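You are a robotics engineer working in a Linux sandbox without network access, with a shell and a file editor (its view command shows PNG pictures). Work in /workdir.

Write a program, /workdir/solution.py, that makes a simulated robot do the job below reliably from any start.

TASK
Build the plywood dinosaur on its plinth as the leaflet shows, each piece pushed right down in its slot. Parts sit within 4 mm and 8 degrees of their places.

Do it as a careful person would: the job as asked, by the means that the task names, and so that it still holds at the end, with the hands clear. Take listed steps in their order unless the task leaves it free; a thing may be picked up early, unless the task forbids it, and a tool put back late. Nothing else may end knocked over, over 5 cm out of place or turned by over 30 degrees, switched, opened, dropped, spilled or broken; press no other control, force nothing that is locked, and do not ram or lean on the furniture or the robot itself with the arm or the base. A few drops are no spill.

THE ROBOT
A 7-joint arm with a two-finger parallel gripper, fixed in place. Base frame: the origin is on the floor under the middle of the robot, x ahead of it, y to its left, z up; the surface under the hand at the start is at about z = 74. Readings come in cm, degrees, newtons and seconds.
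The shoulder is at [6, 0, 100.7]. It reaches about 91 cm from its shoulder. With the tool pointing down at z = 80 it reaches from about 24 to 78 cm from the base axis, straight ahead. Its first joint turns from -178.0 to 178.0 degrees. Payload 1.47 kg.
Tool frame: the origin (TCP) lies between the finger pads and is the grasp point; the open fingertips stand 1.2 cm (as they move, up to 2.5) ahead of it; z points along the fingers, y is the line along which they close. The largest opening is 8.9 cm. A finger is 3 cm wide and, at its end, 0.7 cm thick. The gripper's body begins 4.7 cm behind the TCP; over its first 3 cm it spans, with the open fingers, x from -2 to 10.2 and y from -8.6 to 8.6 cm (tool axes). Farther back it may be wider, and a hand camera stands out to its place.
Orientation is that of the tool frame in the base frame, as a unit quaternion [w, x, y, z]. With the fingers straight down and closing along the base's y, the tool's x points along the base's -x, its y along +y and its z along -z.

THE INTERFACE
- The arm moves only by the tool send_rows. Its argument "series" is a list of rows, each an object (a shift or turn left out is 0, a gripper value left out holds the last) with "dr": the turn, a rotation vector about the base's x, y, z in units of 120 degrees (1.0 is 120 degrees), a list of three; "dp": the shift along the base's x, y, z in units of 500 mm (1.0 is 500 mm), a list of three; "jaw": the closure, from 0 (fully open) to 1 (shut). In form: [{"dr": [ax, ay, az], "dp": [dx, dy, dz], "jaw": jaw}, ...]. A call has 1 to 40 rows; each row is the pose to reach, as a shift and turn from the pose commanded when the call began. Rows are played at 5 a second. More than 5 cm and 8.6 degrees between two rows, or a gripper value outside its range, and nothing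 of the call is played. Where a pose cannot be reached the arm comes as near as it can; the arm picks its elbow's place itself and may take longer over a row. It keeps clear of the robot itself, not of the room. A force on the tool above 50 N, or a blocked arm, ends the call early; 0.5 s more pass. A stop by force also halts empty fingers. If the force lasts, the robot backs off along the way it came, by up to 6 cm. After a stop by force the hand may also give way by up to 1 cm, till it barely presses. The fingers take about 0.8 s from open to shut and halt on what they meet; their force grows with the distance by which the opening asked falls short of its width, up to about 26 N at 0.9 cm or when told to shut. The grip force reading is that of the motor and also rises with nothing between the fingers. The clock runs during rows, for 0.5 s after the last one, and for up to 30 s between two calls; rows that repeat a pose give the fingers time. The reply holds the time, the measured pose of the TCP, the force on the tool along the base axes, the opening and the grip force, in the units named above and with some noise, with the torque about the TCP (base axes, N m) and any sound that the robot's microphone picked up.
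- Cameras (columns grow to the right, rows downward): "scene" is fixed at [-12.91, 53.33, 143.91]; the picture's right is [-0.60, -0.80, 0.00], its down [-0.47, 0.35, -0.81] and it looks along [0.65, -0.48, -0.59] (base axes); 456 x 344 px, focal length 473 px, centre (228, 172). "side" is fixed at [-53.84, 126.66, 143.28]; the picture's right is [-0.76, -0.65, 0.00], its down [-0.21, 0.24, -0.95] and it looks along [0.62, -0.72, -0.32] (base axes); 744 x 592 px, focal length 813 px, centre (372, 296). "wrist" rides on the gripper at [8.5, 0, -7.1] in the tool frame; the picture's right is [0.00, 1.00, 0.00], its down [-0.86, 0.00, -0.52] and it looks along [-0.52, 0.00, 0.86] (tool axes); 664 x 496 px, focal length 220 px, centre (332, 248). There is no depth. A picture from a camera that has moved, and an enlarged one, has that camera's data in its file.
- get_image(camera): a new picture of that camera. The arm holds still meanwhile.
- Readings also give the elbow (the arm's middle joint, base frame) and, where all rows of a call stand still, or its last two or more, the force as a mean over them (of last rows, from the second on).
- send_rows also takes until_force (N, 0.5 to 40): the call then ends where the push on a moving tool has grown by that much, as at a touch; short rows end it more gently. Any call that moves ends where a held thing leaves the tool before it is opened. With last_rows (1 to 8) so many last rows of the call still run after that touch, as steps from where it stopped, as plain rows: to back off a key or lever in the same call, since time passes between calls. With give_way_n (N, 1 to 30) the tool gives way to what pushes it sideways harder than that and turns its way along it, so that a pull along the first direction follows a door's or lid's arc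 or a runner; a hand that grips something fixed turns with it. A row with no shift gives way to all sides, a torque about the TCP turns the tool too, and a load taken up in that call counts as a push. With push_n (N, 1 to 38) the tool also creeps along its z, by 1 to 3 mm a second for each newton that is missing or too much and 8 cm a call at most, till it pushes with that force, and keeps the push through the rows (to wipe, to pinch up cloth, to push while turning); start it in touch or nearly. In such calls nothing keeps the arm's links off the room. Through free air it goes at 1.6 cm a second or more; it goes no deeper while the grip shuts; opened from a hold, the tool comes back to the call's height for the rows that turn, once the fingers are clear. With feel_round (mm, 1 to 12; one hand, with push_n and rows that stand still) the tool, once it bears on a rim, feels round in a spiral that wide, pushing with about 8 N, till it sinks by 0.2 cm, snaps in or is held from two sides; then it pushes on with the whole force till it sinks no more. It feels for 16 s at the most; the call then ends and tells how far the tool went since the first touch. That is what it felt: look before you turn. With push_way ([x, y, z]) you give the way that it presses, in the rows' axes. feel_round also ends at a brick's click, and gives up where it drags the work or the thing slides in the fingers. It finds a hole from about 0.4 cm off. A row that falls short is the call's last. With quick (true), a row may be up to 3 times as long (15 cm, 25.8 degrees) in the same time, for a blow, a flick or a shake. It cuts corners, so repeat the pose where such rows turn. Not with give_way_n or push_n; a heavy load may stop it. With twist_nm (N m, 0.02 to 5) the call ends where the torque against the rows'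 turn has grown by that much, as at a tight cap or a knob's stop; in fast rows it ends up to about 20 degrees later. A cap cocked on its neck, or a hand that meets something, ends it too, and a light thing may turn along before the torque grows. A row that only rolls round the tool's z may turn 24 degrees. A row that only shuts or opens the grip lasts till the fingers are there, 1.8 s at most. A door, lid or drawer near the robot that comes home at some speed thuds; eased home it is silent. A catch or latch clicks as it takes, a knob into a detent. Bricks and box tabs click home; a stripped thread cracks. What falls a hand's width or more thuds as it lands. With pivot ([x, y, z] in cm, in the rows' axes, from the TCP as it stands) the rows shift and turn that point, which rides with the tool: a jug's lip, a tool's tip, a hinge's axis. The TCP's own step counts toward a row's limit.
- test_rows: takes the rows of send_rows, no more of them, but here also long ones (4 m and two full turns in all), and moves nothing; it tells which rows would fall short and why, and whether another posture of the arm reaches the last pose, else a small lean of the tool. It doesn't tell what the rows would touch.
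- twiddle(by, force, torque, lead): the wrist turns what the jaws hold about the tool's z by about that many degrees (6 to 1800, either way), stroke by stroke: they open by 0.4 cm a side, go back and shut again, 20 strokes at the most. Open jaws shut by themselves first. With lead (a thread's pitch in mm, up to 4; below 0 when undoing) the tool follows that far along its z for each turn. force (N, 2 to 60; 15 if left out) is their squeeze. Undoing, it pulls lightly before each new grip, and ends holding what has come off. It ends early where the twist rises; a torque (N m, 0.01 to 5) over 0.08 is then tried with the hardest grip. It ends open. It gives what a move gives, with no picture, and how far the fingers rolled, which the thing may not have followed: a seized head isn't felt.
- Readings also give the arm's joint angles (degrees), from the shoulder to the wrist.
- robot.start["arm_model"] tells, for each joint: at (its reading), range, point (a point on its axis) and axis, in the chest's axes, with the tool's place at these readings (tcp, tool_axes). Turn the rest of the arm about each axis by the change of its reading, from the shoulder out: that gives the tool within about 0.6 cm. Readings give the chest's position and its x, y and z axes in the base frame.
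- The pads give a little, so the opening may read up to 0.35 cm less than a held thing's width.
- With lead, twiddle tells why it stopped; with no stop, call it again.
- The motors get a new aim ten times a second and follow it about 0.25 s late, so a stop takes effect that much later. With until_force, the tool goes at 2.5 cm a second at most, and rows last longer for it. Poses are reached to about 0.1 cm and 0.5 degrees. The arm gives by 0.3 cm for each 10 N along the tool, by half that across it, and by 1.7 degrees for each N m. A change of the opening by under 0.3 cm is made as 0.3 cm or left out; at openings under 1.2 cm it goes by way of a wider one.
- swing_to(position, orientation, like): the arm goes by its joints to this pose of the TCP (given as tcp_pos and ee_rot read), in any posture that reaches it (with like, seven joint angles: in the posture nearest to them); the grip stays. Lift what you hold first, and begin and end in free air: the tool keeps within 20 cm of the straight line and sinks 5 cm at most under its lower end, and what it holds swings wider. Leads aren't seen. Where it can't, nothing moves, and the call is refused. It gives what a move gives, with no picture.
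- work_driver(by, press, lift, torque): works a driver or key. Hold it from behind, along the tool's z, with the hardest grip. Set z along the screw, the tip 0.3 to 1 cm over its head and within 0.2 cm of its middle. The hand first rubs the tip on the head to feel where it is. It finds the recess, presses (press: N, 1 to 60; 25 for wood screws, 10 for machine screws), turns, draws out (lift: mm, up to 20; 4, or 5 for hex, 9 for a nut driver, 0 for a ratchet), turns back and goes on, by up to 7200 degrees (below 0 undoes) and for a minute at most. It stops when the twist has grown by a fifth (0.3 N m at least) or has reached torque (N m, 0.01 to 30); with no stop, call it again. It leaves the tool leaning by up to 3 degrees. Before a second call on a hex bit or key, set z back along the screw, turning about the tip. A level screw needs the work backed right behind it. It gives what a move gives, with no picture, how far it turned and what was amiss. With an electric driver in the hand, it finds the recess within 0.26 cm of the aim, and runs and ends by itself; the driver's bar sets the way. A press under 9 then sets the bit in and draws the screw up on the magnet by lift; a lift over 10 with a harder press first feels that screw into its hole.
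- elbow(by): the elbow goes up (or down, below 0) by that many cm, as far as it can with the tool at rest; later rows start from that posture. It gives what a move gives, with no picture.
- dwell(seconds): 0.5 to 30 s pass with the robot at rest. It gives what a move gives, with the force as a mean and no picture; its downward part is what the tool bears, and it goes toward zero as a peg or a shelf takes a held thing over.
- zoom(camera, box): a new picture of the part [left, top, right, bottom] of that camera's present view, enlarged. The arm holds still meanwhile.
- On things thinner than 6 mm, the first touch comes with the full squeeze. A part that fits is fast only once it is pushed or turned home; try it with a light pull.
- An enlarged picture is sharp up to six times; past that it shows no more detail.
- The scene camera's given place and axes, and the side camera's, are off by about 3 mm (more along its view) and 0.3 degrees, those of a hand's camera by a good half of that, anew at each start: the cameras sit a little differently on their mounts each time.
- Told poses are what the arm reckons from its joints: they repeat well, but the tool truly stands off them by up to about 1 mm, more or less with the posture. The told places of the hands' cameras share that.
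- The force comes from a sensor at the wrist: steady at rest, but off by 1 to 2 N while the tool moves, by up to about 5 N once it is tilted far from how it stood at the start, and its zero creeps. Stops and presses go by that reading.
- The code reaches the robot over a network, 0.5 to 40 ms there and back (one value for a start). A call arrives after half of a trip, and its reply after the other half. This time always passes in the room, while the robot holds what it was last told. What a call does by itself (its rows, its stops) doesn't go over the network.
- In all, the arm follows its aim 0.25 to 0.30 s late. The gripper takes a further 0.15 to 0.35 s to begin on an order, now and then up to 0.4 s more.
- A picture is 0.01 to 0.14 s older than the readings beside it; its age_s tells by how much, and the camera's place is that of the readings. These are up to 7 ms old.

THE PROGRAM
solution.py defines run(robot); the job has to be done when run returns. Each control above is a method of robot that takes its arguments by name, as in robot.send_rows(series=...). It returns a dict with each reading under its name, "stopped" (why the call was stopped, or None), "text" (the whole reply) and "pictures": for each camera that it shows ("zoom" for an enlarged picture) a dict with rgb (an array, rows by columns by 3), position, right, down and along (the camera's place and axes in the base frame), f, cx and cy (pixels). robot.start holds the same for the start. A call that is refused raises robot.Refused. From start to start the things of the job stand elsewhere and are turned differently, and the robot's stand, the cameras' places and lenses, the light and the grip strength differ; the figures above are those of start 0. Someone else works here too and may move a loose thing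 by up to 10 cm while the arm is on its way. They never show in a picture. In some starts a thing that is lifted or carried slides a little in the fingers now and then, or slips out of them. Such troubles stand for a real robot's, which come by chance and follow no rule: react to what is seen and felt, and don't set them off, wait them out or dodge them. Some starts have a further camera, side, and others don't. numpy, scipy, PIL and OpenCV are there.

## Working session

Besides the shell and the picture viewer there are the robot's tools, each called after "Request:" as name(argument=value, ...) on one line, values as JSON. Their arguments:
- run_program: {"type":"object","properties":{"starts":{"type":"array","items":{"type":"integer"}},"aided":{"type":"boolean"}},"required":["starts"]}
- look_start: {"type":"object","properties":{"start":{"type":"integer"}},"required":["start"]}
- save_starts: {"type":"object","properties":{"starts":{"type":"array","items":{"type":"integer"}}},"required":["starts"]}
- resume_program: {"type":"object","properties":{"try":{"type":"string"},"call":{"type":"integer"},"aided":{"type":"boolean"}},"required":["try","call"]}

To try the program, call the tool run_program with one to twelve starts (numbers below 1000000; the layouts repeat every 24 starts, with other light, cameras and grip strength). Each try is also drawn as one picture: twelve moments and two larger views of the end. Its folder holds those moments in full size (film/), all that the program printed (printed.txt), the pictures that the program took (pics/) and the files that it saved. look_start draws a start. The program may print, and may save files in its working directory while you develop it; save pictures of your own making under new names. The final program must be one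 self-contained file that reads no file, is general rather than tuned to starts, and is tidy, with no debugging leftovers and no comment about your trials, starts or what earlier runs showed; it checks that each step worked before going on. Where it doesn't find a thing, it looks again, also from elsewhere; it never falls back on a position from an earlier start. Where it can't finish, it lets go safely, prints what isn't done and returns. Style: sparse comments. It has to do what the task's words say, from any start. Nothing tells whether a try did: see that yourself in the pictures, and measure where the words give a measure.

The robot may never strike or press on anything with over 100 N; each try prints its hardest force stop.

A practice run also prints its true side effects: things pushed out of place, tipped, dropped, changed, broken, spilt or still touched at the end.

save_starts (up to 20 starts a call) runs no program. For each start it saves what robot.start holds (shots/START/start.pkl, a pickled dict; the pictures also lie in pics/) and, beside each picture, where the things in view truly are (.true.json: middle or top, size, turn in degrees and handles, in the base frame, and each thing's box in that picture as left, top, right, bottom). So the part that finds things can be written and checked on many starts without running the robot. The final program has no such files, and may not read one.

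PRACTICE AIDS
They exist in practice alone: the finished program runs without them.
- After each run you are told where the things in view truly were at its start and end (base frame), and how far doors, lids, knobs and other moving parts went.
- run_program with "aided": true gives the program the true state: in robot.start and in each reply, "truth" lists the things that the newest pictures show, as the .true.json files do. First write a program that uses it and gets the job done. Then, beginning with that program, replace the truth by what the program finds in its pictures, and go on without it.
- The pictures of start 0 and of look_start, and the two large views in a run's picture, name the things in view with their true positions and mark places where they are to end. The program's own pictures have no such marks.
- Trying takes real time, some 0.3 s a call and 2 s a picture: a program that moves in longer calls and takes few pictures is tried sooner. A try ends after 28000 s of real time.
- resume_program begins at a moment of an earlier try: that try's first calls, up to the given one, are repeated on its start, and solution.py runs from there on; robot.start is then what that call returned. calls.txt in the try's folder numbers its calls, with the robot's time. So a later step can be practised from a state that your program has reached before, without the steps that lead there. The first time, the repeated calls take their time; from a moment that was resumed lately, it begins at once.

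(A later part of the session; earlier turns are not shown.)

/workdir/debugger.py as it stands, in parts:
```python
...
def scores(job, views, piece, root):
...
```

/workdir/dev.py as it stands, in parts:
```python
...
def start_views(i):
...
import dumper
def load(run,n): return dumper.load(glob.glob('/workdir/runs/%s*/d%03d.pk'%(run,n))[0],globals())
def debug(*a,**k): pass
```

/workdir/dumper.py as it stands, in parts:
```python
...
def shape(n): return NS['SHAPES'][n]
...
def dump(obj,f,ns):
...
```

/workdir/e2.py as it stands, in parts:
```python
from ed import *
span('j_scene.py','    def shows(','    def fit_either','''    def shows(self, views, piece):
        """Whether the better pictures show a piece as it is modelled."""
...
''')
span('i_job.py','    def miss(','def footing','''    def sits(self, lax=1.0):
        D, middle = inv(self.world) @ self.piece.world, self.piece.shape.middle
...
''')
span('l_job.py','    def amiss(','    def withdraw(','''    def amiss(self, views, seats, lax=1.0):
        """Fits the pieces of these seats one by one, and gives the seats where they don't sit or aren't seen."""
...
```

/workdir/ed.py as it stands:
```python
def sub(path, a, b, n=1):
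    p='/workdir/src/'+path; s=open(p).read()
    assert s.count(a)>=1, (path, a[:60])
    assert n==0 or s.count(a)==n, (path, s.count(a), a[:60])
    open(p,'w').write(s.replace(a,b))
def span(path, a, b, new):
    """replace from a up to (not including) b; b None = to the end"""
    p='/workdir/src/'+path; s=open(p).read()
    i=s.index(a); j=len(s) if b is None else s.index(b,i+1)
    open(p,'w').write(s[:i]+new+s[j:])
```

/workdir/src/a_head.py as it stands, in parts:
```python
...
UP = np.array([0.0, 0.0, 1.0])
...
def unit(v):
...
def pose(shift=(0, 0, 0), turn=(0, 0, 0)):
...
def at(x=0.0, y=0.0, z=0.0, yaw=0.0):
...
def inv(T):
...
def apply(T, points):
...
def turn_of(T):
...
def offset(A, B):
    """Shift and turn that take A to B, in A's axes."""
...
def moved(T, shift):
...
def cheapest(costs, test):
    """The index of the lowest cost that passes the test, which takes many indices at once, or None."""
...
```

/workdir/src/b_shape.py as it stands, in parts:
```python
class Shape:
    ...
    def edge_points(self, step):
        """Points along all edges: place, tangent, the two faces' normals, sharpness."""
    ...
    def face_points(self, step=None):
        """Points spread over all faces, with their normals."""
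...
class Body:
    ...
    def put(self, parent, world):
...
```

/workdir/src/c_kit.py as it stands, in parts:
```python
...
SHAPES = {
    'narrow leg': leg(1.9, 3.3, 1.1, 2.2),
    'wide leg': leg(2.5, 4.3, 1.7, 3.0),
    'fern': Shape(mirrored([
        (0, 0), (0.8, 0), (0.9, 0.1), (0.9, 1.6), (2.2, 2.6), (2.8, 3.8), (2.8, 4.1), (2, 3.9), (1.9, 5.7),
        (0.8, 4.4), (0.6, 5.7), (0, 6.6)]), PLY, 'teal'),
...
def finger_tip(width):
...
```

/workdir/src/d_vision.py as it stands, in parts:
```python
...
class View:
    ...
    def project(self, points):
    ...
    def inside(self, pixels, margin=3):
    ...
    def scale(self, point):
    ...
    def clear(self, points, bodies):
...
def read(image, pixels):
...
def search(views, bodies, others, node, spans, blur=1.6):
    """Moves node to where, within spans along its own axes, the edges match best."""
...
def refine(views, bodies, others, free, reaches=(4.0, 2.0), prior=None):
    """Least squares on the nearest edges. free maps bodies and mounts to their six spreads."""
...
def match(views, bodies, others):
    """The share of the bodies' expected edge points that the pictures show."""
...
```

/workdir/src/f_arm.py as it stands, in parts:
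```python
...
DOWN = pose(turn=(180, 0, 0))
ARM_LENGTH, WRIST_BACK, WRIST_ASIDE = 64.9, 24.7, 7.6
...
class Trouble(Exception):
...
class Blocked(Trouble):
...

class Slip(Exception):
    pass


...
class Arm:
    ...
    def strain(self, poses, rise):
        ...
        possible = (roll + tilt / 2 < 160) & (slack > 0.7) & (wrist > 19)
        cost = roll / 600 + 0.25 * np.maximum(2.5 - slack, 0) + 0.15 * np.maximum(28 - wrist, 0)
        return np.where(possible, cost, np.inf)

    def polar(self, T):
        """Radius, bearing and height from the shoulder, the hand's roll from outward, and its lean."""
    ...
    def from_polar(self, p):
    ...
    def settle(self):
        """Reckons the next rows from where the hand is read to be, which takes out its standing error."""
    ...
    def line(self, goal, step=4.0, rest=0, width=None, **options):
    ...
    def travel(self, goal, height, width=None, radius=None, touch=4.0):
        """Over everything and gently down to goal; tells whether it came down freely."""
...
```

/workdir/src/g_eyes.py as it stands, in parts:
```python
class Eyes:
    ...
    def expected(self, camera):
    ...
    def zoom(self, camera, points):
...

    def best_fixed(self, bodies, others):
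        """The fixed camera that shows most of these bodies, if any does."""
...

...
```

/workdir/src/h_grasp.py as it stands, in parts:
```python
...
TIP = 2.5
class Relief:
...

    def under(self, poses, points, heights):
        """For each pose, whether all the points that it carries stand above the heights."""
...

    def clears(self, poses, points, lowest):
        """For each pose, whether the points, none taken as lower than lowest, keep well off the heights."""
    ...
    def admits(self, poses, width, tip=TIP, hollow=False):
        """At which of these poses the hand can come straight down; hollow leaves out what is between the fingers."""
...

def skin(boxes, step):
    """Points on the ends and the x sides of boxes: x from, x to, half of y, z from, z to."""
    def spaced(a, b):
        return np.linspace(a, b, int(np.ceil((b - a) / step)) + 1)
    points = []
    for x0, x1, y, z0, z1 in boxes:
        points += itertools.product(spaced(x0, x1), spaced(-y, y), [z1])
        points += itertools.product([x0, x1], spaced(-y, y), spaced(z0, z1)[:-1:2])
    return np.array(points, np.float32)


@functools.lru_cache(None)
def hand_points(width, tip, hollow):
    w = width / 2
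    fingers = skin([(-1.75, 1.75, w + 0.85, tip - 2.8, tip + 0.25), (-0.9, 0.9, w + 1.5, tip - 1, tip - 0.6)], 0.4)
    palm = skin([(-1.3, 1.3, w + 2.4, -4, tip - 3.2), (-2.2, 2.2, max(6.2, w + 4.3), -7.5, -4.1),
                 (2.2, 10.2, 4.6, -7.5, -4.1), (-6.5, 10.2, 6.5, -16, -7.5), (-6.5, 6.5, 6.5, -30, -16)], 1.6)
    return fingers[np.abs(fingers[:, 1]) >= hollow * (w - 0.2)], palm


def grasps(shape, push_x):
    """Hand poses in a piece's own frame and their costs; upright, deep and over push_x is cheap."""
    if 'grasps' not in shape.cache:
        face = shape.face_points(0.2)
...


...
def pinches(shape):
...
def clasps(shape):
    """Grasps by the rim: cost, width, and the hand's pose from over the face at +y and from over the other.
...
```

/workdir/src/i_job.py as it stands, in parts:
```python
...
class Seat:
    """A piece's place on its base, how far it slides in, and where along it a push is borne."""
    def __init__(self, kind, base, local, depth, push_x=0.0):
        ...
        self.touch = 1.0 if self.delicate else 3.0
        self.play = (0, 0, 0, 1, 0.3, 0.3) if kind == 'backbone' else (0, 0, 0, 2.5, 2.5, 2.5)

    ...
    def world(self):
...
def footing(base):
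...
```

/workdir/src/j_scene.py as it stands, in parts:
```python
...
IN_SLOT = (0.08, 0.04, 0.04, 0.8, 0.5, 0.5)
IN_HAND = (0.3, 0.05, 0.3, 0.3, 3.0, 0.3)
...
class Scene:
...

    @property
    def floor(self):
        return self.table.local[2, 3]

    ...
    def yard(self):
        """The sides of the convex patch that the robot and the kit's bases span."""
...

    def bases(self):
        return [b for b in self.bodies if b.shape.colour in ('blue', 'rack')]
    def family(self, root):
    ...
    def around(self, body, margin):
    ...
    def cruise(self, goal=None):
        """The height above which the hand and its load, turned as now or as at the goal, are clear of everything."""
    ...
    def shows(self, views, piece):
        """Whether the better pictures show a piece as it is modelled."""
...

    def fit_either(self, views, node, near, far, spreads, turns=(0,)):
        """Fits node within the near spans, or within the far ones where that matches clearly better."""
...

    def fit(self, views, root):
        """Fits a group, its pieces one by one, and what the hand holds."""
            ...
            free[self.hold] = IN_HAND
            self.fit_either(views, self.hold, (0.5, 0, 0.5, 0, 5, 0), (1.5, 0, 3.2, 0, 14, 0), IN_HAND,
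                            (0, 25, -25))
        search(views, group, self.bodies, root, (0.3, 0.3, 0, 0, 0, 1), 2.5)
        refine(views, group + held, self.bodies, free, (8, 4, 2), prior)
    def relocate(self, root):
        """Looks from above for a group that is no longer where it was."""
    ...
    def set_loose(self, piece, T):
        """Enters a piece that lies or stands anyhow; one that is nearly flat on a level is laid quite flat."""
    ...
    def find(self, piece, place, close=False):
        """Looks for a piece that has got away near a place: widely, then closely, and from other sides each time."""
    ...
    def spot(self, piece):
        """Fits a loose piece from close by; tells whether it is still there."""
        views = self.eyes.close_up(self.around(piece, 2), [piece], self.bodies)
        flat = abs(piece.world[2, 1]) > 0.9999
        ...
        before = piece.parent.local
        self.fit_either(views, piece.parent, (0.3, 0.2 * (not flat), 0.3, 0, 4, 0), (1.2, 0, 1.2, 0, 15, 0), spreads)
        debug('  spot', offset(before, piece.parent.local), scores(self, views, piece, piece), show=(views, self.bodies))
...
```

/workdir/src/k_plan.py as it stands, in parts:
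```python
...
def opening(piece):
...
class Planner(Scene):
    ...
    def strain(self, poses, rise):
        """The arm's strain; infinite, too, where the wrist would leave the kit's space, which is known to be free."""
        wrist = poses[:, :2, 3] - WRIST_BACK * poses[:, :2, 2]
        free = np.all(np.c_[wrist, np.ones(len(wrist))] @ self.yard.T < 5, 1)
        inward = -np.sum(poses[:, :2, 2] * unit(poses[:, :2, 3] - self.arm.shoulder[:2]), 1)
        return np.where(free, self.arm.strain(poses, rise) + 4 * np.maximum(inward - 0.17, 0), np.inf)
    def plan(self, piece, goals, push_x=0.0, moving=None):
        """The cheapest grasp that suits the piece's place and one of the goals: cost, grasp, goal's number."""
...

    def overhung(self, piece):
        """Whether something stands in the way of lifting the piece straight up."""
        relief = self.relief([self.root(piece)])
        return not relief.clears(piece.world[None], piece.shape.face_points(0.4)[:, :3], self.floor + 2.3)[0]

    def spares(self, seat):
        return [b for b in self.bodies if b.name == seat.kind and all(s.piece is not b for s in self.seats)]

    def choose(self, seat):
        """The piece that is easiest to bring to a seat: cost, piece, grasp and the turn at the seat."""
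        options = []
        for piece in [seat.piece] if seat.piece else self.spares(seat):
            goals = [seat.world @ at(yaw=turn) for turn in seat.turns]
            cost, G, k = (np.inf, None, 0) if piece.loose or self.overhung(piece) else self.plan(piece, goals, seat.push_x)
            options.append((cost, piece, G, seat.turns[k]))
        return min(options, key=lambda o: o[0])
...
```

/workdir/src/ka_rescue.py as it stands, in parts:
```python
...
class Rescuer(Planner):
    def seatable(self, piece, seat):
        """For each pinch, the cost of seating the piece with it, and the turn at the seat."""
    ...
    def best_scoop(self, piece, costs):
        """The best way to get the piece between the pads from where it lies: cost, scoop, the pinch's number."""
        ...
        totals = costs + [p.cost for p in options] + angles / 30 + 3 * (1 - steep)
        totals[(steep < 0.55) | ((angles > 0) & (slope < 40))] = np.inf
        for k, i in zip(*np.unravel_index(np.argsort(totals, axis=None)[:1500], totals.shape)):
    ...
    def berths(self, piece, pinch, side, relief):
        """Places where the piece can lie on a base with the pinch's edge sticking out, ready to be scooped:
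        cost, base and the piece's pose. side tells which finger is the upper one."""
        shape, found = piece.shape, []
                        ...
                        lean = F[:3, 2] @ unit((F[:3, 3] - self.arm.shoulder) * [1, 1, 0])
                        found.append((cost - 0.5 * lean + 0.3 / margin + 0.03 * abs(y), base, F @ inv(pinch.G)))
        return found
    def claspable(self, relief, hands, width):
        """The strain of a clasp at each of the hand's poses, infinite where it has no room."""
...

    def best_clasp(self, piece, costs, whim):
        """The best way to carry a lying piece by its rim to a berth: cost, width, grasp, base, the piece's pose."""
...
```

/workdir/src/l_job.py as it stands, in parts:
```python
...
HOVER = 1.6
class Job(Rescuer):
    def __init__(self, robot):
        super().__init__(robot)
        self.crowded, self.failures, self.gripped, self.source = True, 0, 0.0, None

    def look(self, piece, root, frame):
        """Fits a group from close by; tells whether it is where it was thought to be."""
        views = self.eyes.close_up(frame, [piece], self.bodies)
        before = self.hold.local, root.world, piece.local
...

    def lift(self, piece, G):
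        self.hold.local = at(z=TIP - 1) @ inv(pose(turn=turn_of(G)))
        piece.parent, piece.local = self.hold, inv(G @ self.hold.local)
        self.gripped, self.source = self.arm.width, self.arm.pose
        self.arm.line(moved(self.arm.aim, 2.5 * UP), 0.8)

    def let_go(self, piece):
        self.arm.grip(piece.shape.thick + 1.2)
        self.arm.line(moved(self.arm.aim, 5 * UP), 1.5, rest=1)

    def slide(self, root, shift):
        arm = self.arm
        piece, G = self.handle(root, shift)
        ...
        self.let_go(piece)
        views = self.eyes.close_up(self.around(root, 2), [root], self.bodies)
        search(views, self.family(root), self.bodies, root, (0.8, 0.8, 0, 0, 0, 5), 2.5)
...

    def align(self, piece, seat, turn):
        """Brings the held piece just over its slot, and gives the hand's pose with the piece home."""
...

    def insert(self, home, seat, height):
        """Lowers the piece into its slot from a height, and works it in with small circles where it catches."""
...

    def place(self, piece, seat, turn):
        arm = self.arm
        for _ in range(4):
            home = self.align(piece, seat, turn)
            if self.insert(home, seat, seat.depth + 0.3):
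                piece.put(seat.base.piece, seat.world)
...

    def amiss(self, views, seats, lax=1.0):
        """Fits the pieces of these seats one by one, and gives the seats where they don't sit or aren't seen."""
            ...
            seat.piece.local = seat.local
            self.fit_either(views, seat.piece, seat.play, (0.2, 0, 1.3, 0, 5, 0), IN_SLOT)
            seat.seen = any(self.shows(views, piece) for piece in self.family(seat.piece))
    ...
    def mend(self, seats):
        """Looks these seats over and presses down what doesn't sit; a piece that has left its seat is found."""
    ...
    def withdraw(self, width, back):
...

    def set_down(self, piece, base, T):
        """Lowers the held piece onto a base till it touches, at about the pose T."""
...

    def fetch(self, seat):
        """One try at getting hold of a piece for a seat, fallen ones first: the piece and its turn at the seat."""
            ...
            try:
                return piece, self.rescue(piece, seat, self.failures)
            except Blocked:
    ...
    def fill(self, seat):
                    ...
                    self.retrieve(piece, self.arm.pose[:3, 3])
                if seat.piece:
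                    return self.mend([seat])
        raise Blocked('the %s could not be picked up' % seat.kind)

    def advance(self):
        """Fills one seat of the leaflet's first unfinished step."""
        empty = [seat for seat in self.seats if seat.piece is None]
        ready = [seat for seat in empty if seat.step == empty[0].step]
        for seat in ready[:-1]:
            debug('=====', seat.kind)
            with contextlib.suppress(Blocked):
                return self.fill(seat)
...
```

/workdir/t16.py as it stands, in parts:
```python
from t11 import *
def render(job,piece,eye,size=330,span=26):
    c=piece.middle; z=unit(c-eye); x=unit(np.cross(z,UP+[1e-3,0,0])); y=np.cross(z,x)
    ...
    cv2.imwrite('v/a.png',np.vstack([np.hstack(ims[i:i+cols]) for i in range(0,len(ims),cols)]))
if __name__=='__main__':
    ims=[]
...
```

```bash
cd /workdir; cat > t22.py <<'E'
from dev import *
out=pickle.load(open('runs/034_start0/hand.pk','rb')); ims=[]
for k,(rgb,told,f,c,H,w,j) in enumerate(out):
    print(np.round(j),w)
    ax=0 if k==0 else 1
    u,z=np.meshgrid(np.arange(-14,14,1/22),np.arange(-32,5,1/22))
    P=np.zeros(u.shape+(3,));P[...,ax]=u;P[...,2]=z
    v=apply(inv(told)@H,P); px=(f*v[...,:2]/v[...,2:]+c).astype('f4')
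    im=cv2.remap(np.clip(255*(rgb[:,:,::-1]/np.quantile(rgb,.95))**.6,0,255).astype('u1'),px[...,0],px[...,1],cv2.INTER_LINEAR)
    for a in range(-12,13,4): cv2.line(im,(int((a+14)*22),0),(int((a+14)*22),im.shape[0]),(0,255,255),1); cv2.putText(im,str(a),(int((a+14)*22),12),0,.45,(0,0,255),1)
    for a in range(-32,5,4): cv2.line(im,(0,int((a+32)*22)),(im.shape[1],int((a+32)*22)),(0,255,255),1); cv2.putText(im,str(a),(0,int((a+32)*22)),0,.45,(0,0,255),1)
    ims.append(im)
cv2.imwrite('v/a.png',np.hstack(ims[:3]))
E
python3 t22.py
```

```text
[ 12. -16.  14. 121.  15.  78. -19.] 2.55
[  24.  -16.    4.  121.   12.   78. -106.] 2.55
[  24.  -16.    4.  122.   12.   77. -107.] 7.04
[ -3. -18.  27. 121.  19.  79.  67.] 7.04
```

View /workdir/v/a.png

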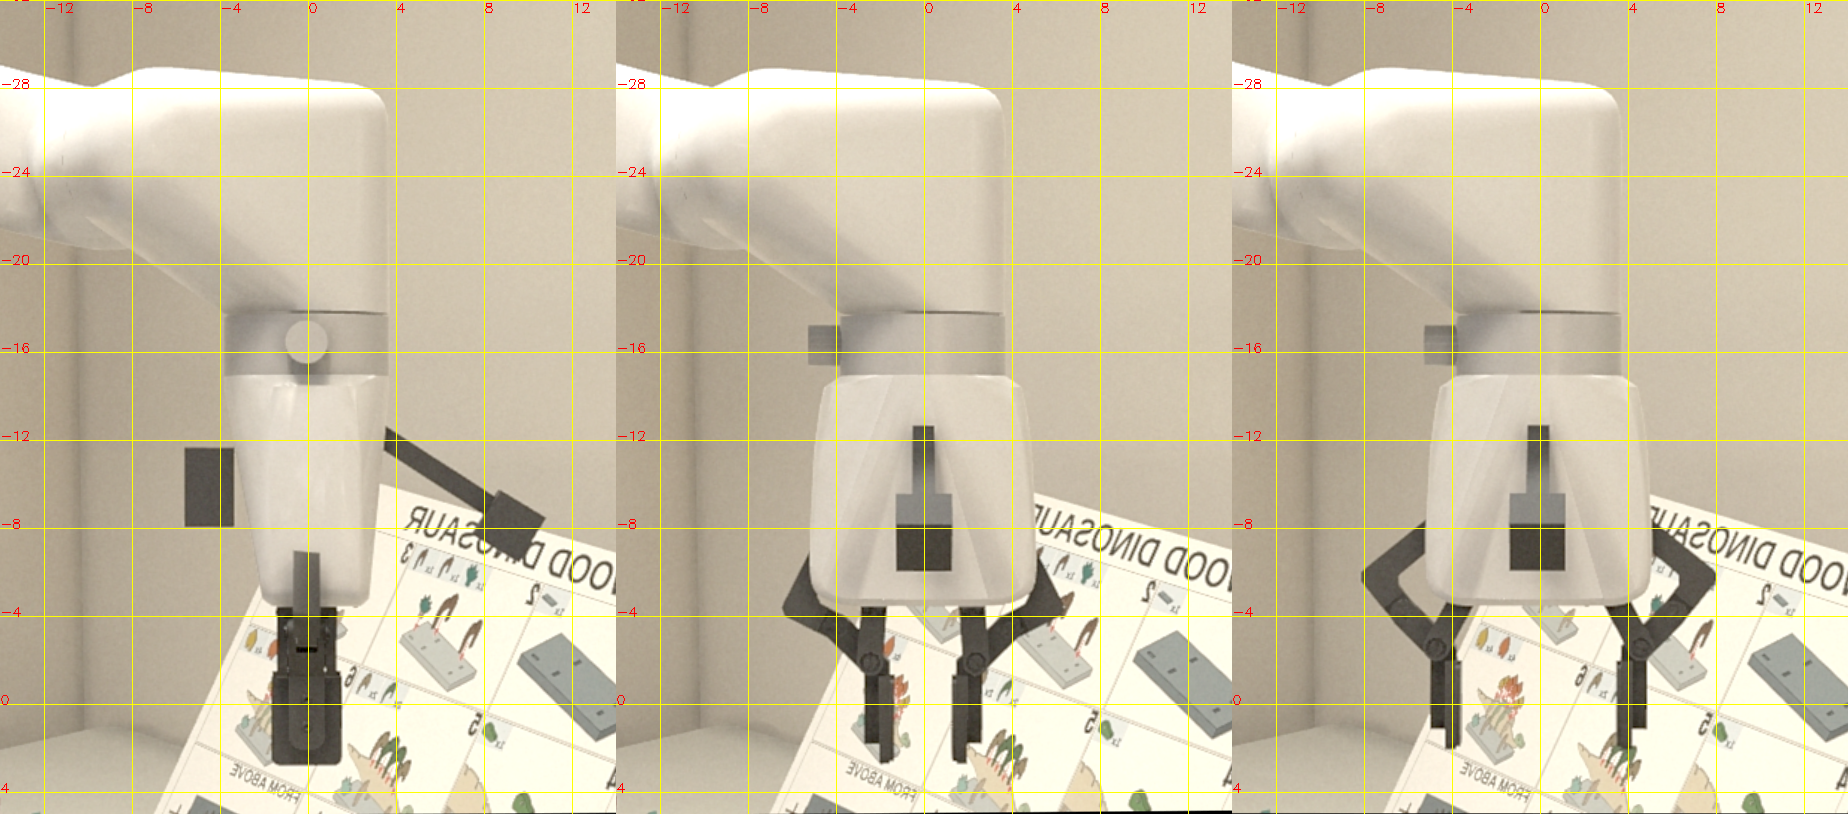

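```bash
cd /workdir; cat > t23.py <<'E'
from dev import *
import os
for i in sorted(int(x) for x in os.listdir('shots') if x.isdigit()):
    s=pickle.load(open(f'/workdir/shots/{i}/start.pkl','rb')); q=s['ee_rot']
    T=np.eye(4); T[:3,:3]=Rotation.from_quat(q[1:]+q[:1]).as_matrix(); T[:3,3]=s['tcp_pos']
    V=start_views(i); W=inv(T)@V['wrist'].told
    print(i,W[:3,3],W[:3,2],'%.0f'%V['wrist'].f,{k:(v.told[:3,3].round(0).tolist(),round(v.f)) for k,v in V.items() if k!='wrist'}, np.array(s['chest position']))
E
python3 t23.py
```

```text
0 [ 8.41 -0.02 -7.09] [-0.52  0.    0.86] 220 {'scene': ([-13.0, 53.0, 144.0], 473), 'side': ([-54.0, 127.0, 143.0], 813)} [ -0.   -0.  100.7]
1 [ 8.58 -0.03 -7.11] [-0.52 -0.    0.86] 220 {'scene': ([-35.0, 69.0, 146.0], 396), 'side': ([-113.0, 106.0, 136.0], 813)} [  0.02   0.01 100.68]
2 [ 8.42 -0.07 -7.12] [-0.52 -0.    0.86] 220 {'scene': ([14.0, 89.0, 154.0], 325), 'side': ([-39.0, 71.0, 113.0], 737)} [  0.     0.01 100.7 ]
3 [ 8.44 -0.05 -7.09] [-0.52  0.    0.86] 220 {'scene': ([-41.0, 40.0, 139.0], 419), 'side': ([-111.0, 70.0, 155.0], 813)} [ -0.01   0.01 100.68]
4 [ 8.59 -0.02 -7.14] [-0.52 -0.    0.86] 220 {'scene': ([42.0, -12.0, 166.0], 321), 'side': ([-55.0, 78.0, 112.0], 667)} [  0.01  -0.   100.69]
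5 [ 8.58  0.02 -7.12] [-0.52  0.    0.86] 220 {'scene': ([-42.0, 106.0, 169.0], 461), 'side': ([-35.0, 97.0, 107.0], 663)} [  0.01  -0.   100.72]
6 [ 8.41 -0.04 -7.12] [-0.52  0.    0.86] 220 {'scene': ([2.0, 60.0, 147.0], 427), 'side': ([-9.0, 147.0, 145.0], 813)} [ -0.   -0.  100.7]
7 [ 8.61  0.01 -7.13] [-0.52 -0.    0.86] 220 {'scene': ([41.0, -34.0, 162.0], 473), 'side': ([-48.0, 66.0, 124.0], 678)} [ -0.01   0.01 100.69]
8 [ 8.44 -0.01 -7.09] [-0.52 -0.    0.86] 220 {'scene': ([-48.0, 34.0, 152.0], 470), 'side': ([-127.0, 86.0, 147.0], 813)} [  0.01   0.02 100.69]
9 [ 8.39 -0.02 -7.12] [-0.52 -0.    0.86] 220 {'scene': ([-2.0, -48.0, 159.0], 422), 'side': ([-9.0, 77.0, 112.0], 727)} [  0.01  -0.   100.71]
10 [ 8.43  0.07 -7.1 ] [-0.52  0.    0.86] 220 {'scene': ([-5.0, 52.0, 167.0], 335), 'side': ([-64.0, 79.0, 138.0], 813)} [ -0.01   0.   100.71]
11 [ 8.46  0.09 -7.13] [-0.52 -0.    0.86] 220 {'scene': ([-5.0, 116.0, 181.0], 436), 'side': ([-47.0, 69.0, 113.0], 675)} [ -0.01   0.   100.7 ]
```

```bash
cd /workdir; cat > e1.py <<'E'
from ed import *
span('j_scene.py','    def fit_either(','    def fit(self','''    def fit_either(self, views, node, spreads, *searches):
        """Fits node from where it is, then after ever wider searches, which have to match clearly better.
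        A search is six spans and a first turn within the piece's plane."""
        group, start, fits = self.family(node), node.local, []
        for *spans, turn in ((0,) * 7, *searches):
            blur = 2.5 if len(fits) < 2 else 4.0
            node.local = start @ pose(turn=(0, turn, 0))
            search(views, group, self.bodies, node, spans, blur)
            refine(views, group, self.bodies, {node: np.maximum(spreads, np.array(spans) / 4)}, (3 * blur, 4, 2))
            fits.append((match(views, group, self.bodies) - min(0.05 * len(fits), 0.1), node.local))
            if max(f[0] for f in fits) > (0.75 if len(fits) < 3 else 0.6):
                break
        debug('  either', [round(f[0], 2) for f in fits])
        node.local = max(fits, key=lambda f: f[0])[1]

    def fit_hold(self, views):
        """Fits the held piece, which may have slid and turned between the pads or be wedged askew."""
        self.fit_either(views, self.hold, IN_HAND, (0.5, 0, 0.5, 0, 5, 0, 0),
                        *[(1.5, 0, 3.2, 0, 14, 0, turn) for turn in (0, 25, -25)],
                        *[(0.7, 0, 0.7, 12, 8, 9, turn) for turn in (0, 15, -15)])

''')
sub('j_scene.py','''            self.fit_either(views, self.hold, (0.5, 0, 0.5, 0, 5, 0), (1.5, 0, 3.2, 0, 14, 0), IN_HAND,
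                            (0, 25, -25))
''','''            self.fit_hold(views)
''')
sub('j_scene.py',"self.fit_either(views, piece.parent, (0.3, 0.2 * (not flat), 0.3, 0, 4, 0), (1.2, 0, 1.2, 0, 15, 0), spreads)","self.fit_either(views, piece.parent, spreads, (0.3, 0.2 * (not flat), 0.3, 0, 4, 0, 0), (1.2, 0, 1.2, 0, 15, 0, 0))")
sub('l_job.py',"self.fit_either(views, seat.piece, seat.play, (0.2, 0, 1.3, 0, 5, 0), IN_SLOT)","self.fit_either(views, seat.piece, IN_SLOT, (0, 0, 0, *seat.play, 0), (0.2, 0, 1.3, 0, 5, 0, 0))")
sub('i_job.py',"self.play = (0, 0, 0, 1, 0.3, 0.3) if kind == 'backbone' else (0, 0, 0, 2.5, 2.5, 2.5)","self.play = (1, 0.3, 0.3) if kind == 'backbone' else (2.5, 2.5, 2.5)")
span('h_grasp.py','def skin(','def grasps(','''def skin(boxes, step):
    """Points on the leading ends and the sides of boxes: x from, x to, half of y, z from, z to."""
    def spaced(a, b):
        return np.linspace(a, b, int(np.ceil((b - a) / step)) + 1)
    points = []
    for x0, x1, y, z0, z1 in boxes:
        points += itertools.product(spaced(x0, x1), spaced(-y, y), [z1])
        points += itertools.product([x0, x1], spaced(-y, y), spaced(z0, z1)[:-1:2])
        points += itertools.product(spaced(x0, x1)[1:-1], [-y, y], spaced(z0, z1)[:-1:2])
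    return np.array(points, np.float32)


@functools.lru_cache(None)
def hand_points(width, tip, hollow):
    w = width / 2
    fingers = skin([(-1.75, 1.75, w + 0.85, tip - 2.8, tip + 0.25), (-0.9, 0.9, w + 1.5, tip - 1, tip - 0.6)], 0.4)
    palm = skin([(-1.3, 1.3, w + 1.8, -4, tip - 3.2), (-0.6, 0.6, 5.3 + 0.8 * w, -8, -3.2), (-2.7, 2.9, 5.2, -8, -4.2),
                 (-3.8, 3.8, 5.3, -18, -8), (-5.7, -3.8, 3, -12, -7.7), (3, 10.7, 1.5, -12, -6.1),
                 (-6.5, 6.5, 6.5, -30, -18)], 1.5)
    return fingers[np.abs(fingers[:, 1]) >= hollow * (w - 0.2)], palm


''')
E
python3 e1.py; cat > t21.py <<'E'
from dev import *
def debug(*a,**k):
    if a and a[0]=='  either': print(a[1],end=' ')
for a in sys.argv[1:]:
    r,n=a.split(':'); job,views,root=load(r,int(n)); start=job.hold.local
    for b in job.bodies: b.shape=SHAPES[b.name]
    job.fit(views,root); p=job.family(job.hold)
    print(a,p[0].name,offset(start,job.hold.local),np.array([match([v],p,job.bodies) for v in views]))
E
python3 t21.py 033_start150:28 033_start149:48 033_start148:67 033_start179:76 033_start179:77 033_start179:78 033_start179:79; python3 om.py 033 2 179:75 179:76 179:77 179:79
```

```text
033_start150:28 head [ 0.17 -0.04 -0.24  9.25  2.83  0.44] [0.56 0.76]
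033_start149:48 head [ 0.31 -0.06 -0.1  11.87 15.03  0.69] [0.73 0.85]
033_start148:67 large rib [ 0.21 -0.03 -0.8  13.2  -8.45  4.01] [0.82 0.86]
033_start179:76 orange plate [-0.19 -0.09 -0.17 -0.05  0.85 -0.01] [0.58 0.73]
033_start179:77 orange plate [ 0.    0.03 -0.    0.14  0.24  0.03] [0.78 0.82]
033_start179:78 orange plate [-0.13 -0.   -0.04  0.01  1.5  -0.02] [0.78 0.81]
033_start179:79 orange plate [ 0.05 -0.01  0.   -0.05 -1.45 -0.15] [0.5  0.78]
```

View /workdir/v/a.png

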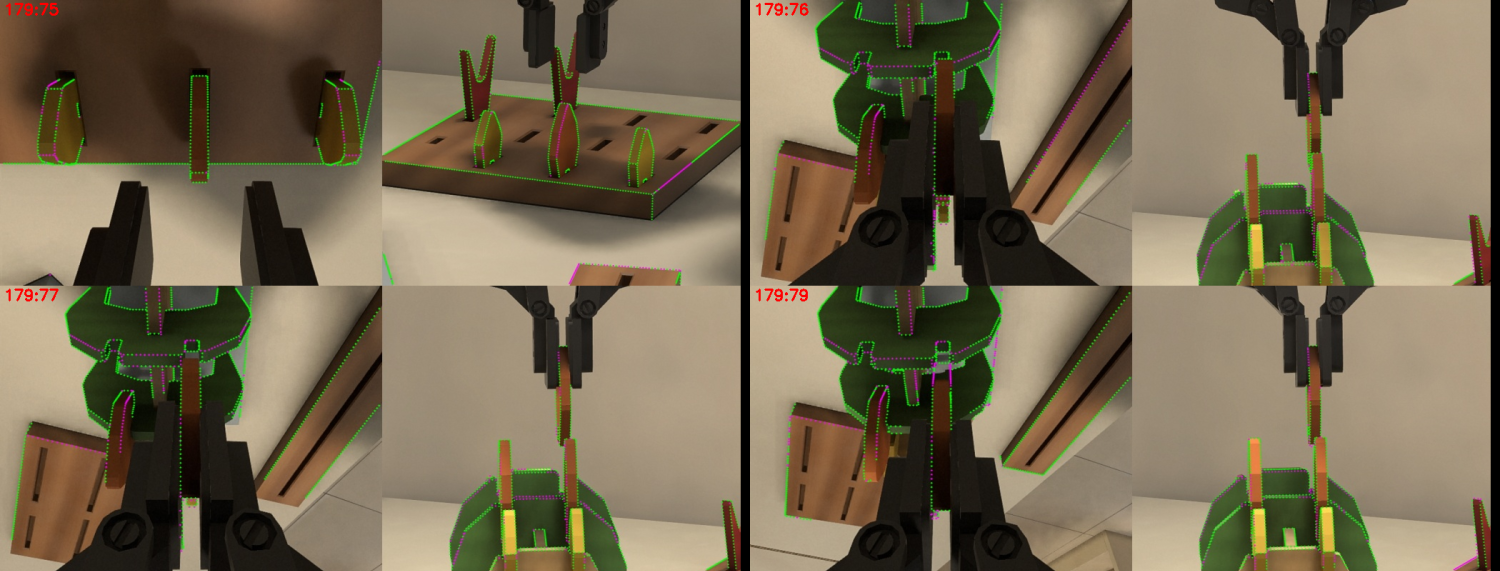

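```bash
cd /workdir; cat > e1.py <<'E'
from ed import *
span('g_eyes.py','    def best_fixed(',None,'''    def worth(self, camera, body, others):
        """How much of a body a fixed camera shows, how large, and how squarely."""
        view = self.expected(camera)
        points = apply(body.world, body.shape.edge_points(0.5)[:, :3])
        seen = view.inside(view.project(points)[0]) & view.clear(points, [o for o in others if o is not body])
        square = abs(unit(view.world[:3, 3] - body.middle) @ body.world[:3, 1])
        return seen.mean() * view.scale(body.middle) * (0.3 + min(square, 0.7))

    def close_up(self, points, body, others):
        """Enlarged pictures from the hand and from the fixed camera that shows the body best, if any shows it."""
        worth, best = max((self.worth(camera, body, others), camera) for camera in self.fixed)
        return [self.zoom(camera, points) for camera in ['wrist'] + [best] * int(worth > 0.25)]


''')
sub('j_scene.py','close_up(self.around(piece, 2), [piece], self.bodies)','close_up(self.around(piece, 2), piece, self.bodies)')
sub('l_job.py','close_up(frame, [piece], self.bodies)','close_up(frame, piece, self.bodies)')
sub('l_job.py','close_up(self.around(root, 2), [root], self.bodies)','close_up(self.around(root, 2), root, self.bodies)')

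# yard and hull
span('j_scene.py','    @property\n    def yard','    def bases','''    def within(self, points, margin, also=()):
        """Which points lie in the convex patch that the kit's bases span, with some further corners."""
        corners = [apply(b.world, b.shape.corners)[:, :2] for b in self.bases()]
        sides = ConvexHull(np.vstack(corners + list(also))).equations
        return np.all(points[:, :2] @ sides[:, :2].T + sides[:, 2] < margin, 1)

''')
sub('k_plan.py','''        wrist = poses[:, :2, 3] - WRIST_BACK * poses[:, :2, 2]
        free = np.all(np.c_[wrist, np.ones(len(wrist))] @ self.yard.T < 5, 1)
''','''        free = self.within(poses[:, :3, 3] - WRIST_BACK * poses[:, :3, 2], 5, [self.arm.shoulder[:2]])
''')
sub('f_arm.py','''        cost = roll / 600 + 0.25 * np.maximum(2.5 - slack, 0) + 0.15 * np.maximum(28 - wrist, 0)
''','''        cost = (roll / 600 + 0.25 * np.maximum(2.5 - slack, 0) + 0.15 * np.maximum(28 - wrist, 0)
                + 0.004 * tilt * np.maximum(roll + tilt - 150, 0))
''')

span('k_plan.py','    def overhung(','    def spares','''    def overhung(self, piece):
        """Whether something stands in the way of lifting the piece straight up."""
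        relief = self.relief([self.root(piece)])
        return not relief.clears(piece.world[None], piece.shape.face_points(0.4)[:, :3], self.floor + 2.3)[0]

    def way_out(self, piece):
        """The shortest level shift after which the held piece can rise freely."""
        shifts = np.array([at(*apply(at(yaw=a), [r / 2, 0, 0])) for r in range(13) for a in range(0, 360, 20)])
        relief = self.relief([piece])
        free = relief.clears(shifts @ piece.world, piece.shape.face_points(0.4)[:, :3], self.floor + 2.3)
        free[1:] &= relief.admits(shifts[1:] @ self.arm.pose, self.arm.width, finger_tip(self.arm.width))
        return shifts[np.argmax(free), :3, 3]

''')
sub('k_plan.py','''            cost, G, k = (np.inf, None, 0) if piece.loose or self.overhung(piece) else self.plan(piece, goals, seat.push_x)
            options.append((cost, piece, G, seat.turns[k]))''','''            cost, G, k = (np.inf, None, 0) if piece.loose else self.plan(piece, goals, seat.push_x)
            options.append((cost + 10 * self.overhung(piece), piece, G, seat.turns[k]))''')

span('l_job.py','    def lift(','    def let_go','''    def lift(self, piece, G):
        arm = self.arm
        self.hold.local = at(z=TIP - 1) @ inv(pose(turn=turn_of(G)))
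        piece.parent, piece.local = self.hold, inv(G @ self.hold.local)
        self.gripped, self.source = arm.width, arm.pose
        arm.line(moved(arm.aim, 1.5 * UP), 0.6)
        shift = self.way_out(piece)
        if shift.any():
            debug('WAYOUT', shift)
            arm.line(moved(arm.aim, shift), 0.4, until_force=3)

''')

span('l_job.py','    def align(','    def insert(','''    def present(self, piece, goal, doubt):
        """Shows the held piece's face to a fixed camera, if there is doubt about it or it is ill seen at the goal."""
        arm, eyes, now = self.arm, self.eyes, self.arm.pose
        radius, bearing, _, roll, _, pitch, _ = arm.polar(goal)
        changes = np.array(list(itertools.product((0, -20, 20), range(-90, 91, 30), (0, -25, 25))))
        poses = [arm.from_polar([min(radius, 52), bearing + b, 0, roll + r, lean, pitch, 0]) for b, r, lean in changes]
        poses = np.array([moved(T, self.cruise(T) * UP) for T in poses] + [goal])
        worths = []
        for arm.hand.local in poses:
            worths.append(max(eyes.worth(camera, piece, []) for camera in eyes.fixed))
        arm.hand.local = now
        merit = worths[:-1] * (1 - np.abs(changes) @ [0.008, 0.001, 0.005]) * np.isfinite(self.strain(poses[:-1], 0))
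        if merit.max() > (0 if doubt else 1.5 * worths[-1]):
            T, before = poses[np.argmax(merit)], self.hold.local
            arm.travel(T, max(self.cruise(), T[2, 3]))
            views = eyes.close_up(self.around(piece, 3), piece, self.bodies)
            self.fit_hold(views)
            debug('  presented', changes[np.argmax(merit)], np.array([merit.max(), worths[-1]]), offset(before, self.hold.local), scores(self, views, piece, piece)[:4], show=(views, self.bodies))

    def align(self, piece, seat, turn, doubt=None):
        """Brings the held piece just over its slot, and gives the hand's pose with the piece home."""
        arm, root = self.arm, self.root(seat.base.piece)
        hover, unseen = seat.depth + HOVER, 0

        def target():
            return seat.world @ at(yaw=turn) @ inv(piece.world) @ arm.pose

        if doubt is not None and piece.name != 'backbone':
            self.present(piece, moved(target(), hover * UP), doubt)
        for attempt in range(8):
            goal = moved(target(), hover * UP)
            if np.linalg.norm((goal - arm.pose)[:2, 3]) > 2 or np.linalg.norm(offset(arm.pose, goal)[3:]) > 15:
                arm.travel(goal, self.cruise(goal), radius=39 if piece.name == 'backbone' else None,
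                           touch=seat.touch + 1)
            else:
                arm.line(goal, 1.0, rest=1, until_force=seat.touch + 1)
            if abs(arm.width - self.gripped) > 0.3 + 0.2 * (self.gripped - piece.shape.thick):
                raise Slip('the %s slipped from the fingers' % piece.name)
            frame = np.vstack([self.around(piece, 1), apply(seat.world, piece.shape.corners) - UP])
            views, there = self.look(piece, root, frame)
            arm.settle()
            if not there:
                self.relocate(root)
                self.crowded = True
            elif not self.shows(views, piece) and unseen < 2:
                debug('UNSEEN')
                hover, unseen = hover + 1.5, unseen + 1
            else:
                error = offset(arm.pose, moved(target(), hover * UP))
                if np.linalg.norm(error[:3]) < 0.45 and np.linalg.norm(error[3:]) < 2 + 0.8 * attempt:
                    return target()
        raise Trouble('the %s could not be lined up with its slot' % piece.name)

''')
sub('l_job.py','''    def place(self, piece, seat, turn):
        arm = self.arm
        for _ in range(4):
            home = self.align(piece, seat, turn)
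''','''    def place(self, piece, seat, turn, doubt):
        arm = self.arm
        for attempt in range(4):
            home = self.align(piece, seat, turn, doubt or attempt > 0)
''')
E
python3 e1.py; grep -n "yard" src/*
```

```text
(no output)
```

```bash
cd /workdir; cat > e1.py <<'E'
from ed import *
sub('ka_rescue.py',"totals[(steep < 0.55) | ((angles > 0) & (slope < 40))] = np.inf","totals[(steep < 0.55) | ((angles > 0) & (slope < 40)) | ((angles > 25) & (piece.shape.thick > 1))] = np.inf")
span('ka_rescue.py','    def best_clasp(',None,'''    def holds(self, piece, relief, whim):
        """The clasps that suit a piece where it lies, cheapest first: cost, width, grasp."""
        found = [(cost + whim * self.rng.random() + self.claspable(relief, piece.world @ G[None], width)[0], width, G)
                 for cost, width, both in clasps(piece.shape) for G in [both[int(piece.world[2, 1] < 0)]]]
        return sorted([h for h in found if np.isfinite(h[0])], key=lambda h: h[0])

    def best_carry(self, relief, holds, places, costs, limit=np.inf):
        """The cheapest pair of a clasp and a place, if any is under the limit: cost, width, grasp, place's number."""
        best = None
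        for cost, width, G in holds:
            if len(places) and cost + min(costs) < limit:
                totals = cost + self.claspable(relief, np.array(places) @ G, width) + costs
                if totals.min() < limit:
                    limit = totals.min()
                    best = (limit, width, G, np.argmin(totals))
        return best

    def best_berth(self, piece, costs, whim):
        """The best way to carry a lying piece by its rim to a berth: cost, width, grasp, the piece's pose, base."""
        relief, options = self.relief([piece]), pinches(piece.shape)
        holds = self.holds(piece, relief, whim)
        costs = costs + [p.cost if p.near > 1 else np.inf for p in options]
        best = (np.inf,)
        for k in np.argsort(costs)[:200]:
            if not holds or costs[k] + holds[0][0] + 0.5 >= best[0]:
                break
            berths = self.berths(piece, options[k], np.sign(piece.world[2, 1] * options[k].G[1, 1]), relief)
            carry = self.best_carry(relief, holds, [b[1] for b in berths], [costs[k] + b[0] for b in berths], best[0])
            if carry:
                best = carry[:3] + berths[carry[3]][1:]
        return best

    def clearings(self, piece, relief, attitudes):
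        """Poses among the bases where a piece can be set down in one of some attitudes with room round it,
        and their costs."""
        square = np.ones((17, 17), np.uint8)
        even = cv2.dilate(relief.fine, square) - cv2.erode(relief.fine, square) < 0.1
        room = np.where(relief.fine < self.floor + 0.3, relief.room(self.floor + 0.3), relief.room(self.floor + 2.3))
        i, j = 8 * np.array(np.nonzero((even & (room > 2))[::8, ::8]))
        spots = np.c_[relief.corner + relief.CELL * np.c_[i, j], relief.fine[i, j]]
        out = (spots - self.arm.shoulder) * [1, 1, 0]
        prices = 30 / (room[i, j].clip(0, 12) + 1) + np.abs(np.linalg.norm(out, axis=1) - 50) / 6
        prices[~self.within(spots, -2)] = np.inf
        poses, costs = [], []
        points = piece.shape.face_points(0.4)[:, :3]
        for R in attitudes:
            p = apply(R, points)
            rest = at(*-p.mean(0)[:2], -p[:, 2].min()) @ R
            for k, yaw in itertools.product(np.argsort(prices)[:40], range(0, 360, 30)):
                poses.append(at(*spots[k], yaw) @ rest)
                costs.append(prices[k] + 0.7 * poses[-1][:3, 2] @ unit(out[k]))
        poses = np.array(poses)
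        return poses, np.where(relief.under(moved(poses, 0.15 * UP), points, relief.near), costs, np.inf)

    def best_clearing(self, piece, whim):
        """The best way to carry a lying piece by its rim into the open, if any: width, grasp, the piece's pose.
        A piece that is thick enough is stood up there."""
        relief = self.relief([piece])
        holds = self.holds(piece, relief, whim)
        for R in [np.eye(4)] * (piece.shape.thick > 1) + [pose(turn=(90 * np.sign(piece.world[2, 1]), 0, 0))]:
            places, costs = self.clearings(piece, relief, [R])
            carry = self.best_carry(relief, holds, places, costs + whim * self.rng.random(len(costs)))
            if carry:
                return carry[1], carry[2], places[carry[3]]

    def tipping(self, piece, G):
        """The hand's pose in the open from which a pinched piece sinks onto its face when let go, if any."""
        relief = self.relief([piece])
        places, costs = self.clearings(piece, relief, [pose(turn=(a, 0, 0)) @ DOWN @ inv(G) for a in (42, -42)])
        hands = places @ G
        best = cheapest(costs + self.strain(hands, 11), lambda i: relief.admits(hands[i], opening(piece)))
        return hands[best] if best else None


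''')
sub('ka_rescue.py','''        cost, base and the piece's pose. side tells''','''        cost, the piece's pose and the base. side tells''')
sub('ka_rescue.py',"0.03 * abs(y), base, F @ inv(pinch.G)))","0.03 * abs(y), F @ inv(pinch.G), base))")
sub('h_grasp.py','''    def under(self''','''    def room(self, height):
        """For each cell, the distance to the nearest one that is higher than this."""
        return self.CELL * cv2.distanceTransform(np.uint8(self.fine < height), cv2.DIST_L2, 5)

    def under(self''')

span('l_job.py','    def present(','        radius, bearing','''    def present(self, piece, goal):
        """Shows the held piece's face to a fixed camera, if its hold is in doubt or would be ill seen at the goal."""
        arm, eyes, now = self.arm, self.eyes, self.arm.pose
''')
sub('l_job.py','(0 if doubt else 1.5 * worths[-1])','(1.5 * worths[-1] if self.sure else 0)')
span('l_job.py','    def align(','            if np.linalg.norm((goal','''    def home(self, piece, T):
        """The hand's pose that puts the held piece at T."""
        return T @ inv(piece.world) @ self.arm.pose

    def align(self, piece, seat, turn):
        """Brings the held piece just over its slot, and gives the hand's pose with the piece home."""
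        arm, root = self.arm, self.root(seat.base.piece)
        hover, unseen = seat.depth + HOVER, 0
        for attempt in range(8):
            goal = moved(self.home(piece, seat.world @ at(yaw=turn)), hover * UP)
''')
sub('l_job.py','''                error = offset(arm.pose, moved(target(), hover * UP))
                if np.linalg.norm(error[:3]) < 0.45 and np.linalg.norm(error[3:]) < 2 + 0.8 * attempt:
                    return target()
''','''                home = self.home(piece, seat.world @ at(yaw=turn))
                error = offset(arm.pose, moved(home, hover * UP))
                if np.linalg.norm(error[:3]) < 0.45 and np.linalg.norm(error[3:]) < 2 + 0.8 * attempt:
                    return home
''')
sub('l_job.py','''        raise Trouble('the %s could not be lined up with its slot' % piece.name)
''','''        raise Misfit('the %s could not be lined up with its slot' % piece.name)
''')
span('l_job.py','    def place(','    def amiss','''    def place(self, piece, seat, turn):
        arm = self.arm
        for _ in range(4):
            if piece.name != 'backbone':
                self.present(piece, moved(self.home(piece, seat.world @ at(yaw=turn)), (seat.depth + HOVER) * UP))
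            home = self.align(piece, seat, turn)
            if self.insert(home, seat, seat.depth + 0.3):
                piece.put(seat.base.piece, seat.world)
                seat.piece = piece
                return self.let_go(piece)
            debug('NOT IN')
            arm.line(moved(arm.aim, (seat.depth + HOVER - (arm.pose - home)[2, 3]) * UP), 0.5)
            self.sure = False
        raise Misfit('the %s does not go into its slot' % piece.name)

''')
sub('f_arm.py','''class Slip(''','''class Misfit(Trouble):
    pass


class Slip(''')
sub('l_job.py','''    def lift(self, piece, G):
''','''    def lift(self, piece, G):
''')
sub('l_job.py',"self.gripped, self.source = arm.width, arm.pose","self.gripped, self.source = arm.width, arm.pose")
sub('l_job.py','''        arm = self.arm
        self.hold.local = at(z=TIP - 1)''','''        arm, self.sure = self.arm, not piece.loose
        self.hold.local = at(z=TIP - 1)''')
sub('l_job.py',"self.crowded, self.failures, self.gripped, self.source = True, 0, 0.0, None","self.crowded, self.failures = True, 0\n        self.gripped, self.source, self.sure = 0.0, None, True")

span('l_job.py','    def set_down(','    def fetch','''    def set_down(self, home):
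        """Lowers the held piece till it touches, with the hand at about home."""
        arm = self.arm
        arm.line(moved(home, 0.6 * UP), 0.4, until_force=3)
        arm.line(moved(home, -0.8 * UP), 0.1, until_force=2)
        debug('  set down', (arm.pose - home)[:3, 3])
        arm.line(moved(arm.aim, 0.04 * UP))

    def carry(self, piece, width, G, T, base=None):
        """Carries a loose piece by its rim to the pose T, by sight if that is on a base's edge;
        tells whether it is there."""
        arm = self.arm
        if not self.clasp(piece, width, G):
            return False
        if base:
            self.set_down(self.align(piece, Seat(piece.name, footing(base), inv(base.world) @ T, 0.2), 0))
        else:
            arm.travel(moved(T @ G, 1.5 * UP), self.cruise(T @ G))
            self.set_down(T @ G)
        self.set_loose(piece, moved(piece.world, (T - piece.world)[2, 3] * UP))
        self.withdraw(min(width + 1.4, 8.9), moved(arm.aim, UP))
        return self.spot(piece)

    def tip_over(self, piece, home):
        """Lays the pinched piece on its face."""
        arm = self.arm
        debug('TIP', piece.name, arm.polar(home))
        arm.travel(moved(home, 1.5 * UP), self.cruise(home))
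        self.set_down(home)
        self.set_loose(piece, piece.world)
        self.withdraw(opening(piece), arm.aim @ at(z=-3.5))

    def bring_out(self, piece, whim):
        """Moves a loose piece into the open in any way that it can be had; tells whether it is known to be there."""
        noise = [whim * self.rng.random() + (0 if p.far > TIP + 1.2 else np.inf) for p in pinches(piece.shape)]
        cost, scoop, _ = self.best_scoop(piece, np.array(noise))
        home = self.tipping(piece, scoop.pinch.G) if scoop else None
        carry = self.best_clearing(piece, whim) if home is None or abs(piece.world[2, 1]) > 0.7 else None
        if carry:
            debug('BRING', carry[2][:3, 3])
            return self.carry(piece, *carry)
        if home is None:
            raise Blocked('the fallen %s cannot be gripped where it lies' % piece.name)
        if self.scoop(piece, scoop):
            self.tip_over(piece, home)
        return False

    def rescue(self, piece, seat):
        """Takes one step toward holding a loose piece fit for its seat; gives the turn at the seat once it does.
        A piece that lies flat is first laid on a base with its edge sticking out, and one that is hemmed in
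        or the wrong way up is first brought into the open. Each failure varies the choices more."""
        whim = self.failures
        costs, turns = self.seatable(piece, seat)
        costs += whim * self.rng.random(len(costs))
        cost, scoop, i = self.best_scoop(piece, costs)
        berth = self.best_berth(piece, costs, whim) if cost > 5 and piece.shape.thick < 1 else (np.inf,)
        debug('rescue', cost, berth[0], dump=(self, piece, seat))
        if berth[0] + 3 < cost:
            known = self.carry(piece, *berth[1:])
        elif not scoop:
            known = self.bring_out(piece, whim)
        elif self.scoop(piece, scoop):
            return turns[i]
        else:
            known = False
        if not known:
            self.find(piece, piece.middle, True)
            self.failures += 1

''')
sub('l_job.py','self.rescue(piece, seat, self.failures)','self.rescue(piece, seat)')
sub('l_job.py','''                if seat.piece:
                    return self.mend([seat])
''','''                if seat.piece:
                    return self.mend([seat])
            except Misfit:
                piece = self.family(self.hold)[0]
                home = self.tipping(piece, inv(piece.world) @ self.arm.pose)
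                if home is None or self.failures > 5:
                    raise
                self.failures += 3
                self.tip_over(piece, home)
                self.find(piece, piece.middle, True)
''')
E
python3 e1.py; cat > t24.py <<'E'
"""plans for all fallen-piece cases"""
from dev import *
import re,os,time
src=open('t16.py').read(); exec(src[src.index('def render'):src.index("if __name__")])
def fresh(job):
    for b in job.bodies: b.shape=SHAPES[b.name]
    job.rng=np.random.default_rng(0); return job
def collect():
    import t11
    out=[]
    argv=sys.argv
    for k in range(len(t11.C)+4):
        job,piece,seat,m,_=t11.setup(k)
        if m>.35: dumper.dump((job,piece,seat),'v/cases/old%02d.pk'%k,vars(t11))
def dumps(pat):
    for d in sorted(glob.glob('runs/%s*'%pat)):
        seen=[]
        for f in sorted(glob.glob(d+'/d*.pk')):
            t=dumper.load(f,globals()); job=t[0]
            for b in job.bodies:
                if b.parent is not None and b.loose and all(np.linalg.norm(b.middle-m)>.7 for m in seen):
                    seen.append(b.middle); seat=[s for s in job.seats if s.piece is None and s.kind==b.name]
                    if seat and not job.family(job.hold): dumper.dump((fresh(job),b,seat[0]),'v/cases/%s_%s_%s_%d.pk'%(d[5:8],d.split('start')[1],f[-6:-3],len(seen)),globals())
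def case(n):
    job,piece,seat=dumper.load('v/cases/%s.pk'%n,globals()); return fresh(job),piece,seat
def plan(job,piece,seat):
    costs,turns=job.seatable(piece,seat)
    c,sc,i=job.best_scoop(piece,costs)
    b=job.best_berth(piece,costs,0) if c>5 and piece.shape.thick<1 else (np.inf,)
    if b[0]+3<c: return 'C%.0f'%b[0]
    if sc: return 'S%.0f'%c
    c,sc,_=job.best_scoop(piece,np.array([0 if p.far>TIP+1.2 else np.inf for p in pinches(piece.shape)]))
    home=job.tipping(piece,sc.pinch.G) if sc else None
    carry=job.best_clearing(piece,0) if home is None or abs(piece.world[2,1])>.7 else None
    return ('STAND' if carry[2][2,2]>.9 else 'BRING') if carry else 'TIP' if home is not None else 'NOTIP' if sc else 'STUCK'
if __name__=='__main__':
    names=sys.argv[1:] or [os.path.basename(f)[:-3] for f in sorted(glob.glob('v/cases/*.pk'))]
    res={}
    for n in names:
        t=time.time(); job,piece,seat=case(n); r=res[n]=plan(job,piece,seat); t=time.time()-t
        if r[1:].isdigit() and t<12: continue
        print(n,piece.name,r,'t%.0f'%t,flush=True)
    print(len(res),sum(r[0]=='S' and r[1:].isdigit() for r in res.values()),sum(r[0]=='C' for r in res.values()))
    pickle.dump(res,open('v/plans.pk','wb'))
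E
mkdir -p v/cases; cat > t25.py <<'E'
from t24 import *
collect(); dumps('033')
E
time python3 t25.py; ls v/cases | wc -l; time python3 t24.py
```

```text
120
033_149_022_1 head BRING t1
033_149_025_2 head STAND t1
033_149_032_3 head STAND t1
033_149_042_4 head STAND t1
033_149_044_5 head STAND t1
033_150_024_1 head STAND t1
033_150_027_2 head STAND t1
033_175_061_2 orange plate NOTIP t1
033_176_063_3 orange plate STUCK t2
033_177_046_1 yellow plate STUCK t1
033_177_053_2 yellow plate STUCK t2
033_179_071_3 orange plate STUCK t1
033_193_026_5 fern STUCK t2
033_194_030_3 head TIP t0
033_195_011_2 narrow leg BRING t9
old16 tail spikes TIP t1
old31 orange plate NOTIP t1
old42 head BRING t1
old52 small rib TIP t1
old54 yellow plate STUCK t1
old55 orange plate STUCK t1
old59 narrow leg TIP t1
old60 wide leg BRING t7
120 48 49
real	0m16.946s
user	0m14.613s
sys	0m1.053s

real	2m2.287s
user	2m21.120s
sys	0m0.808s
```

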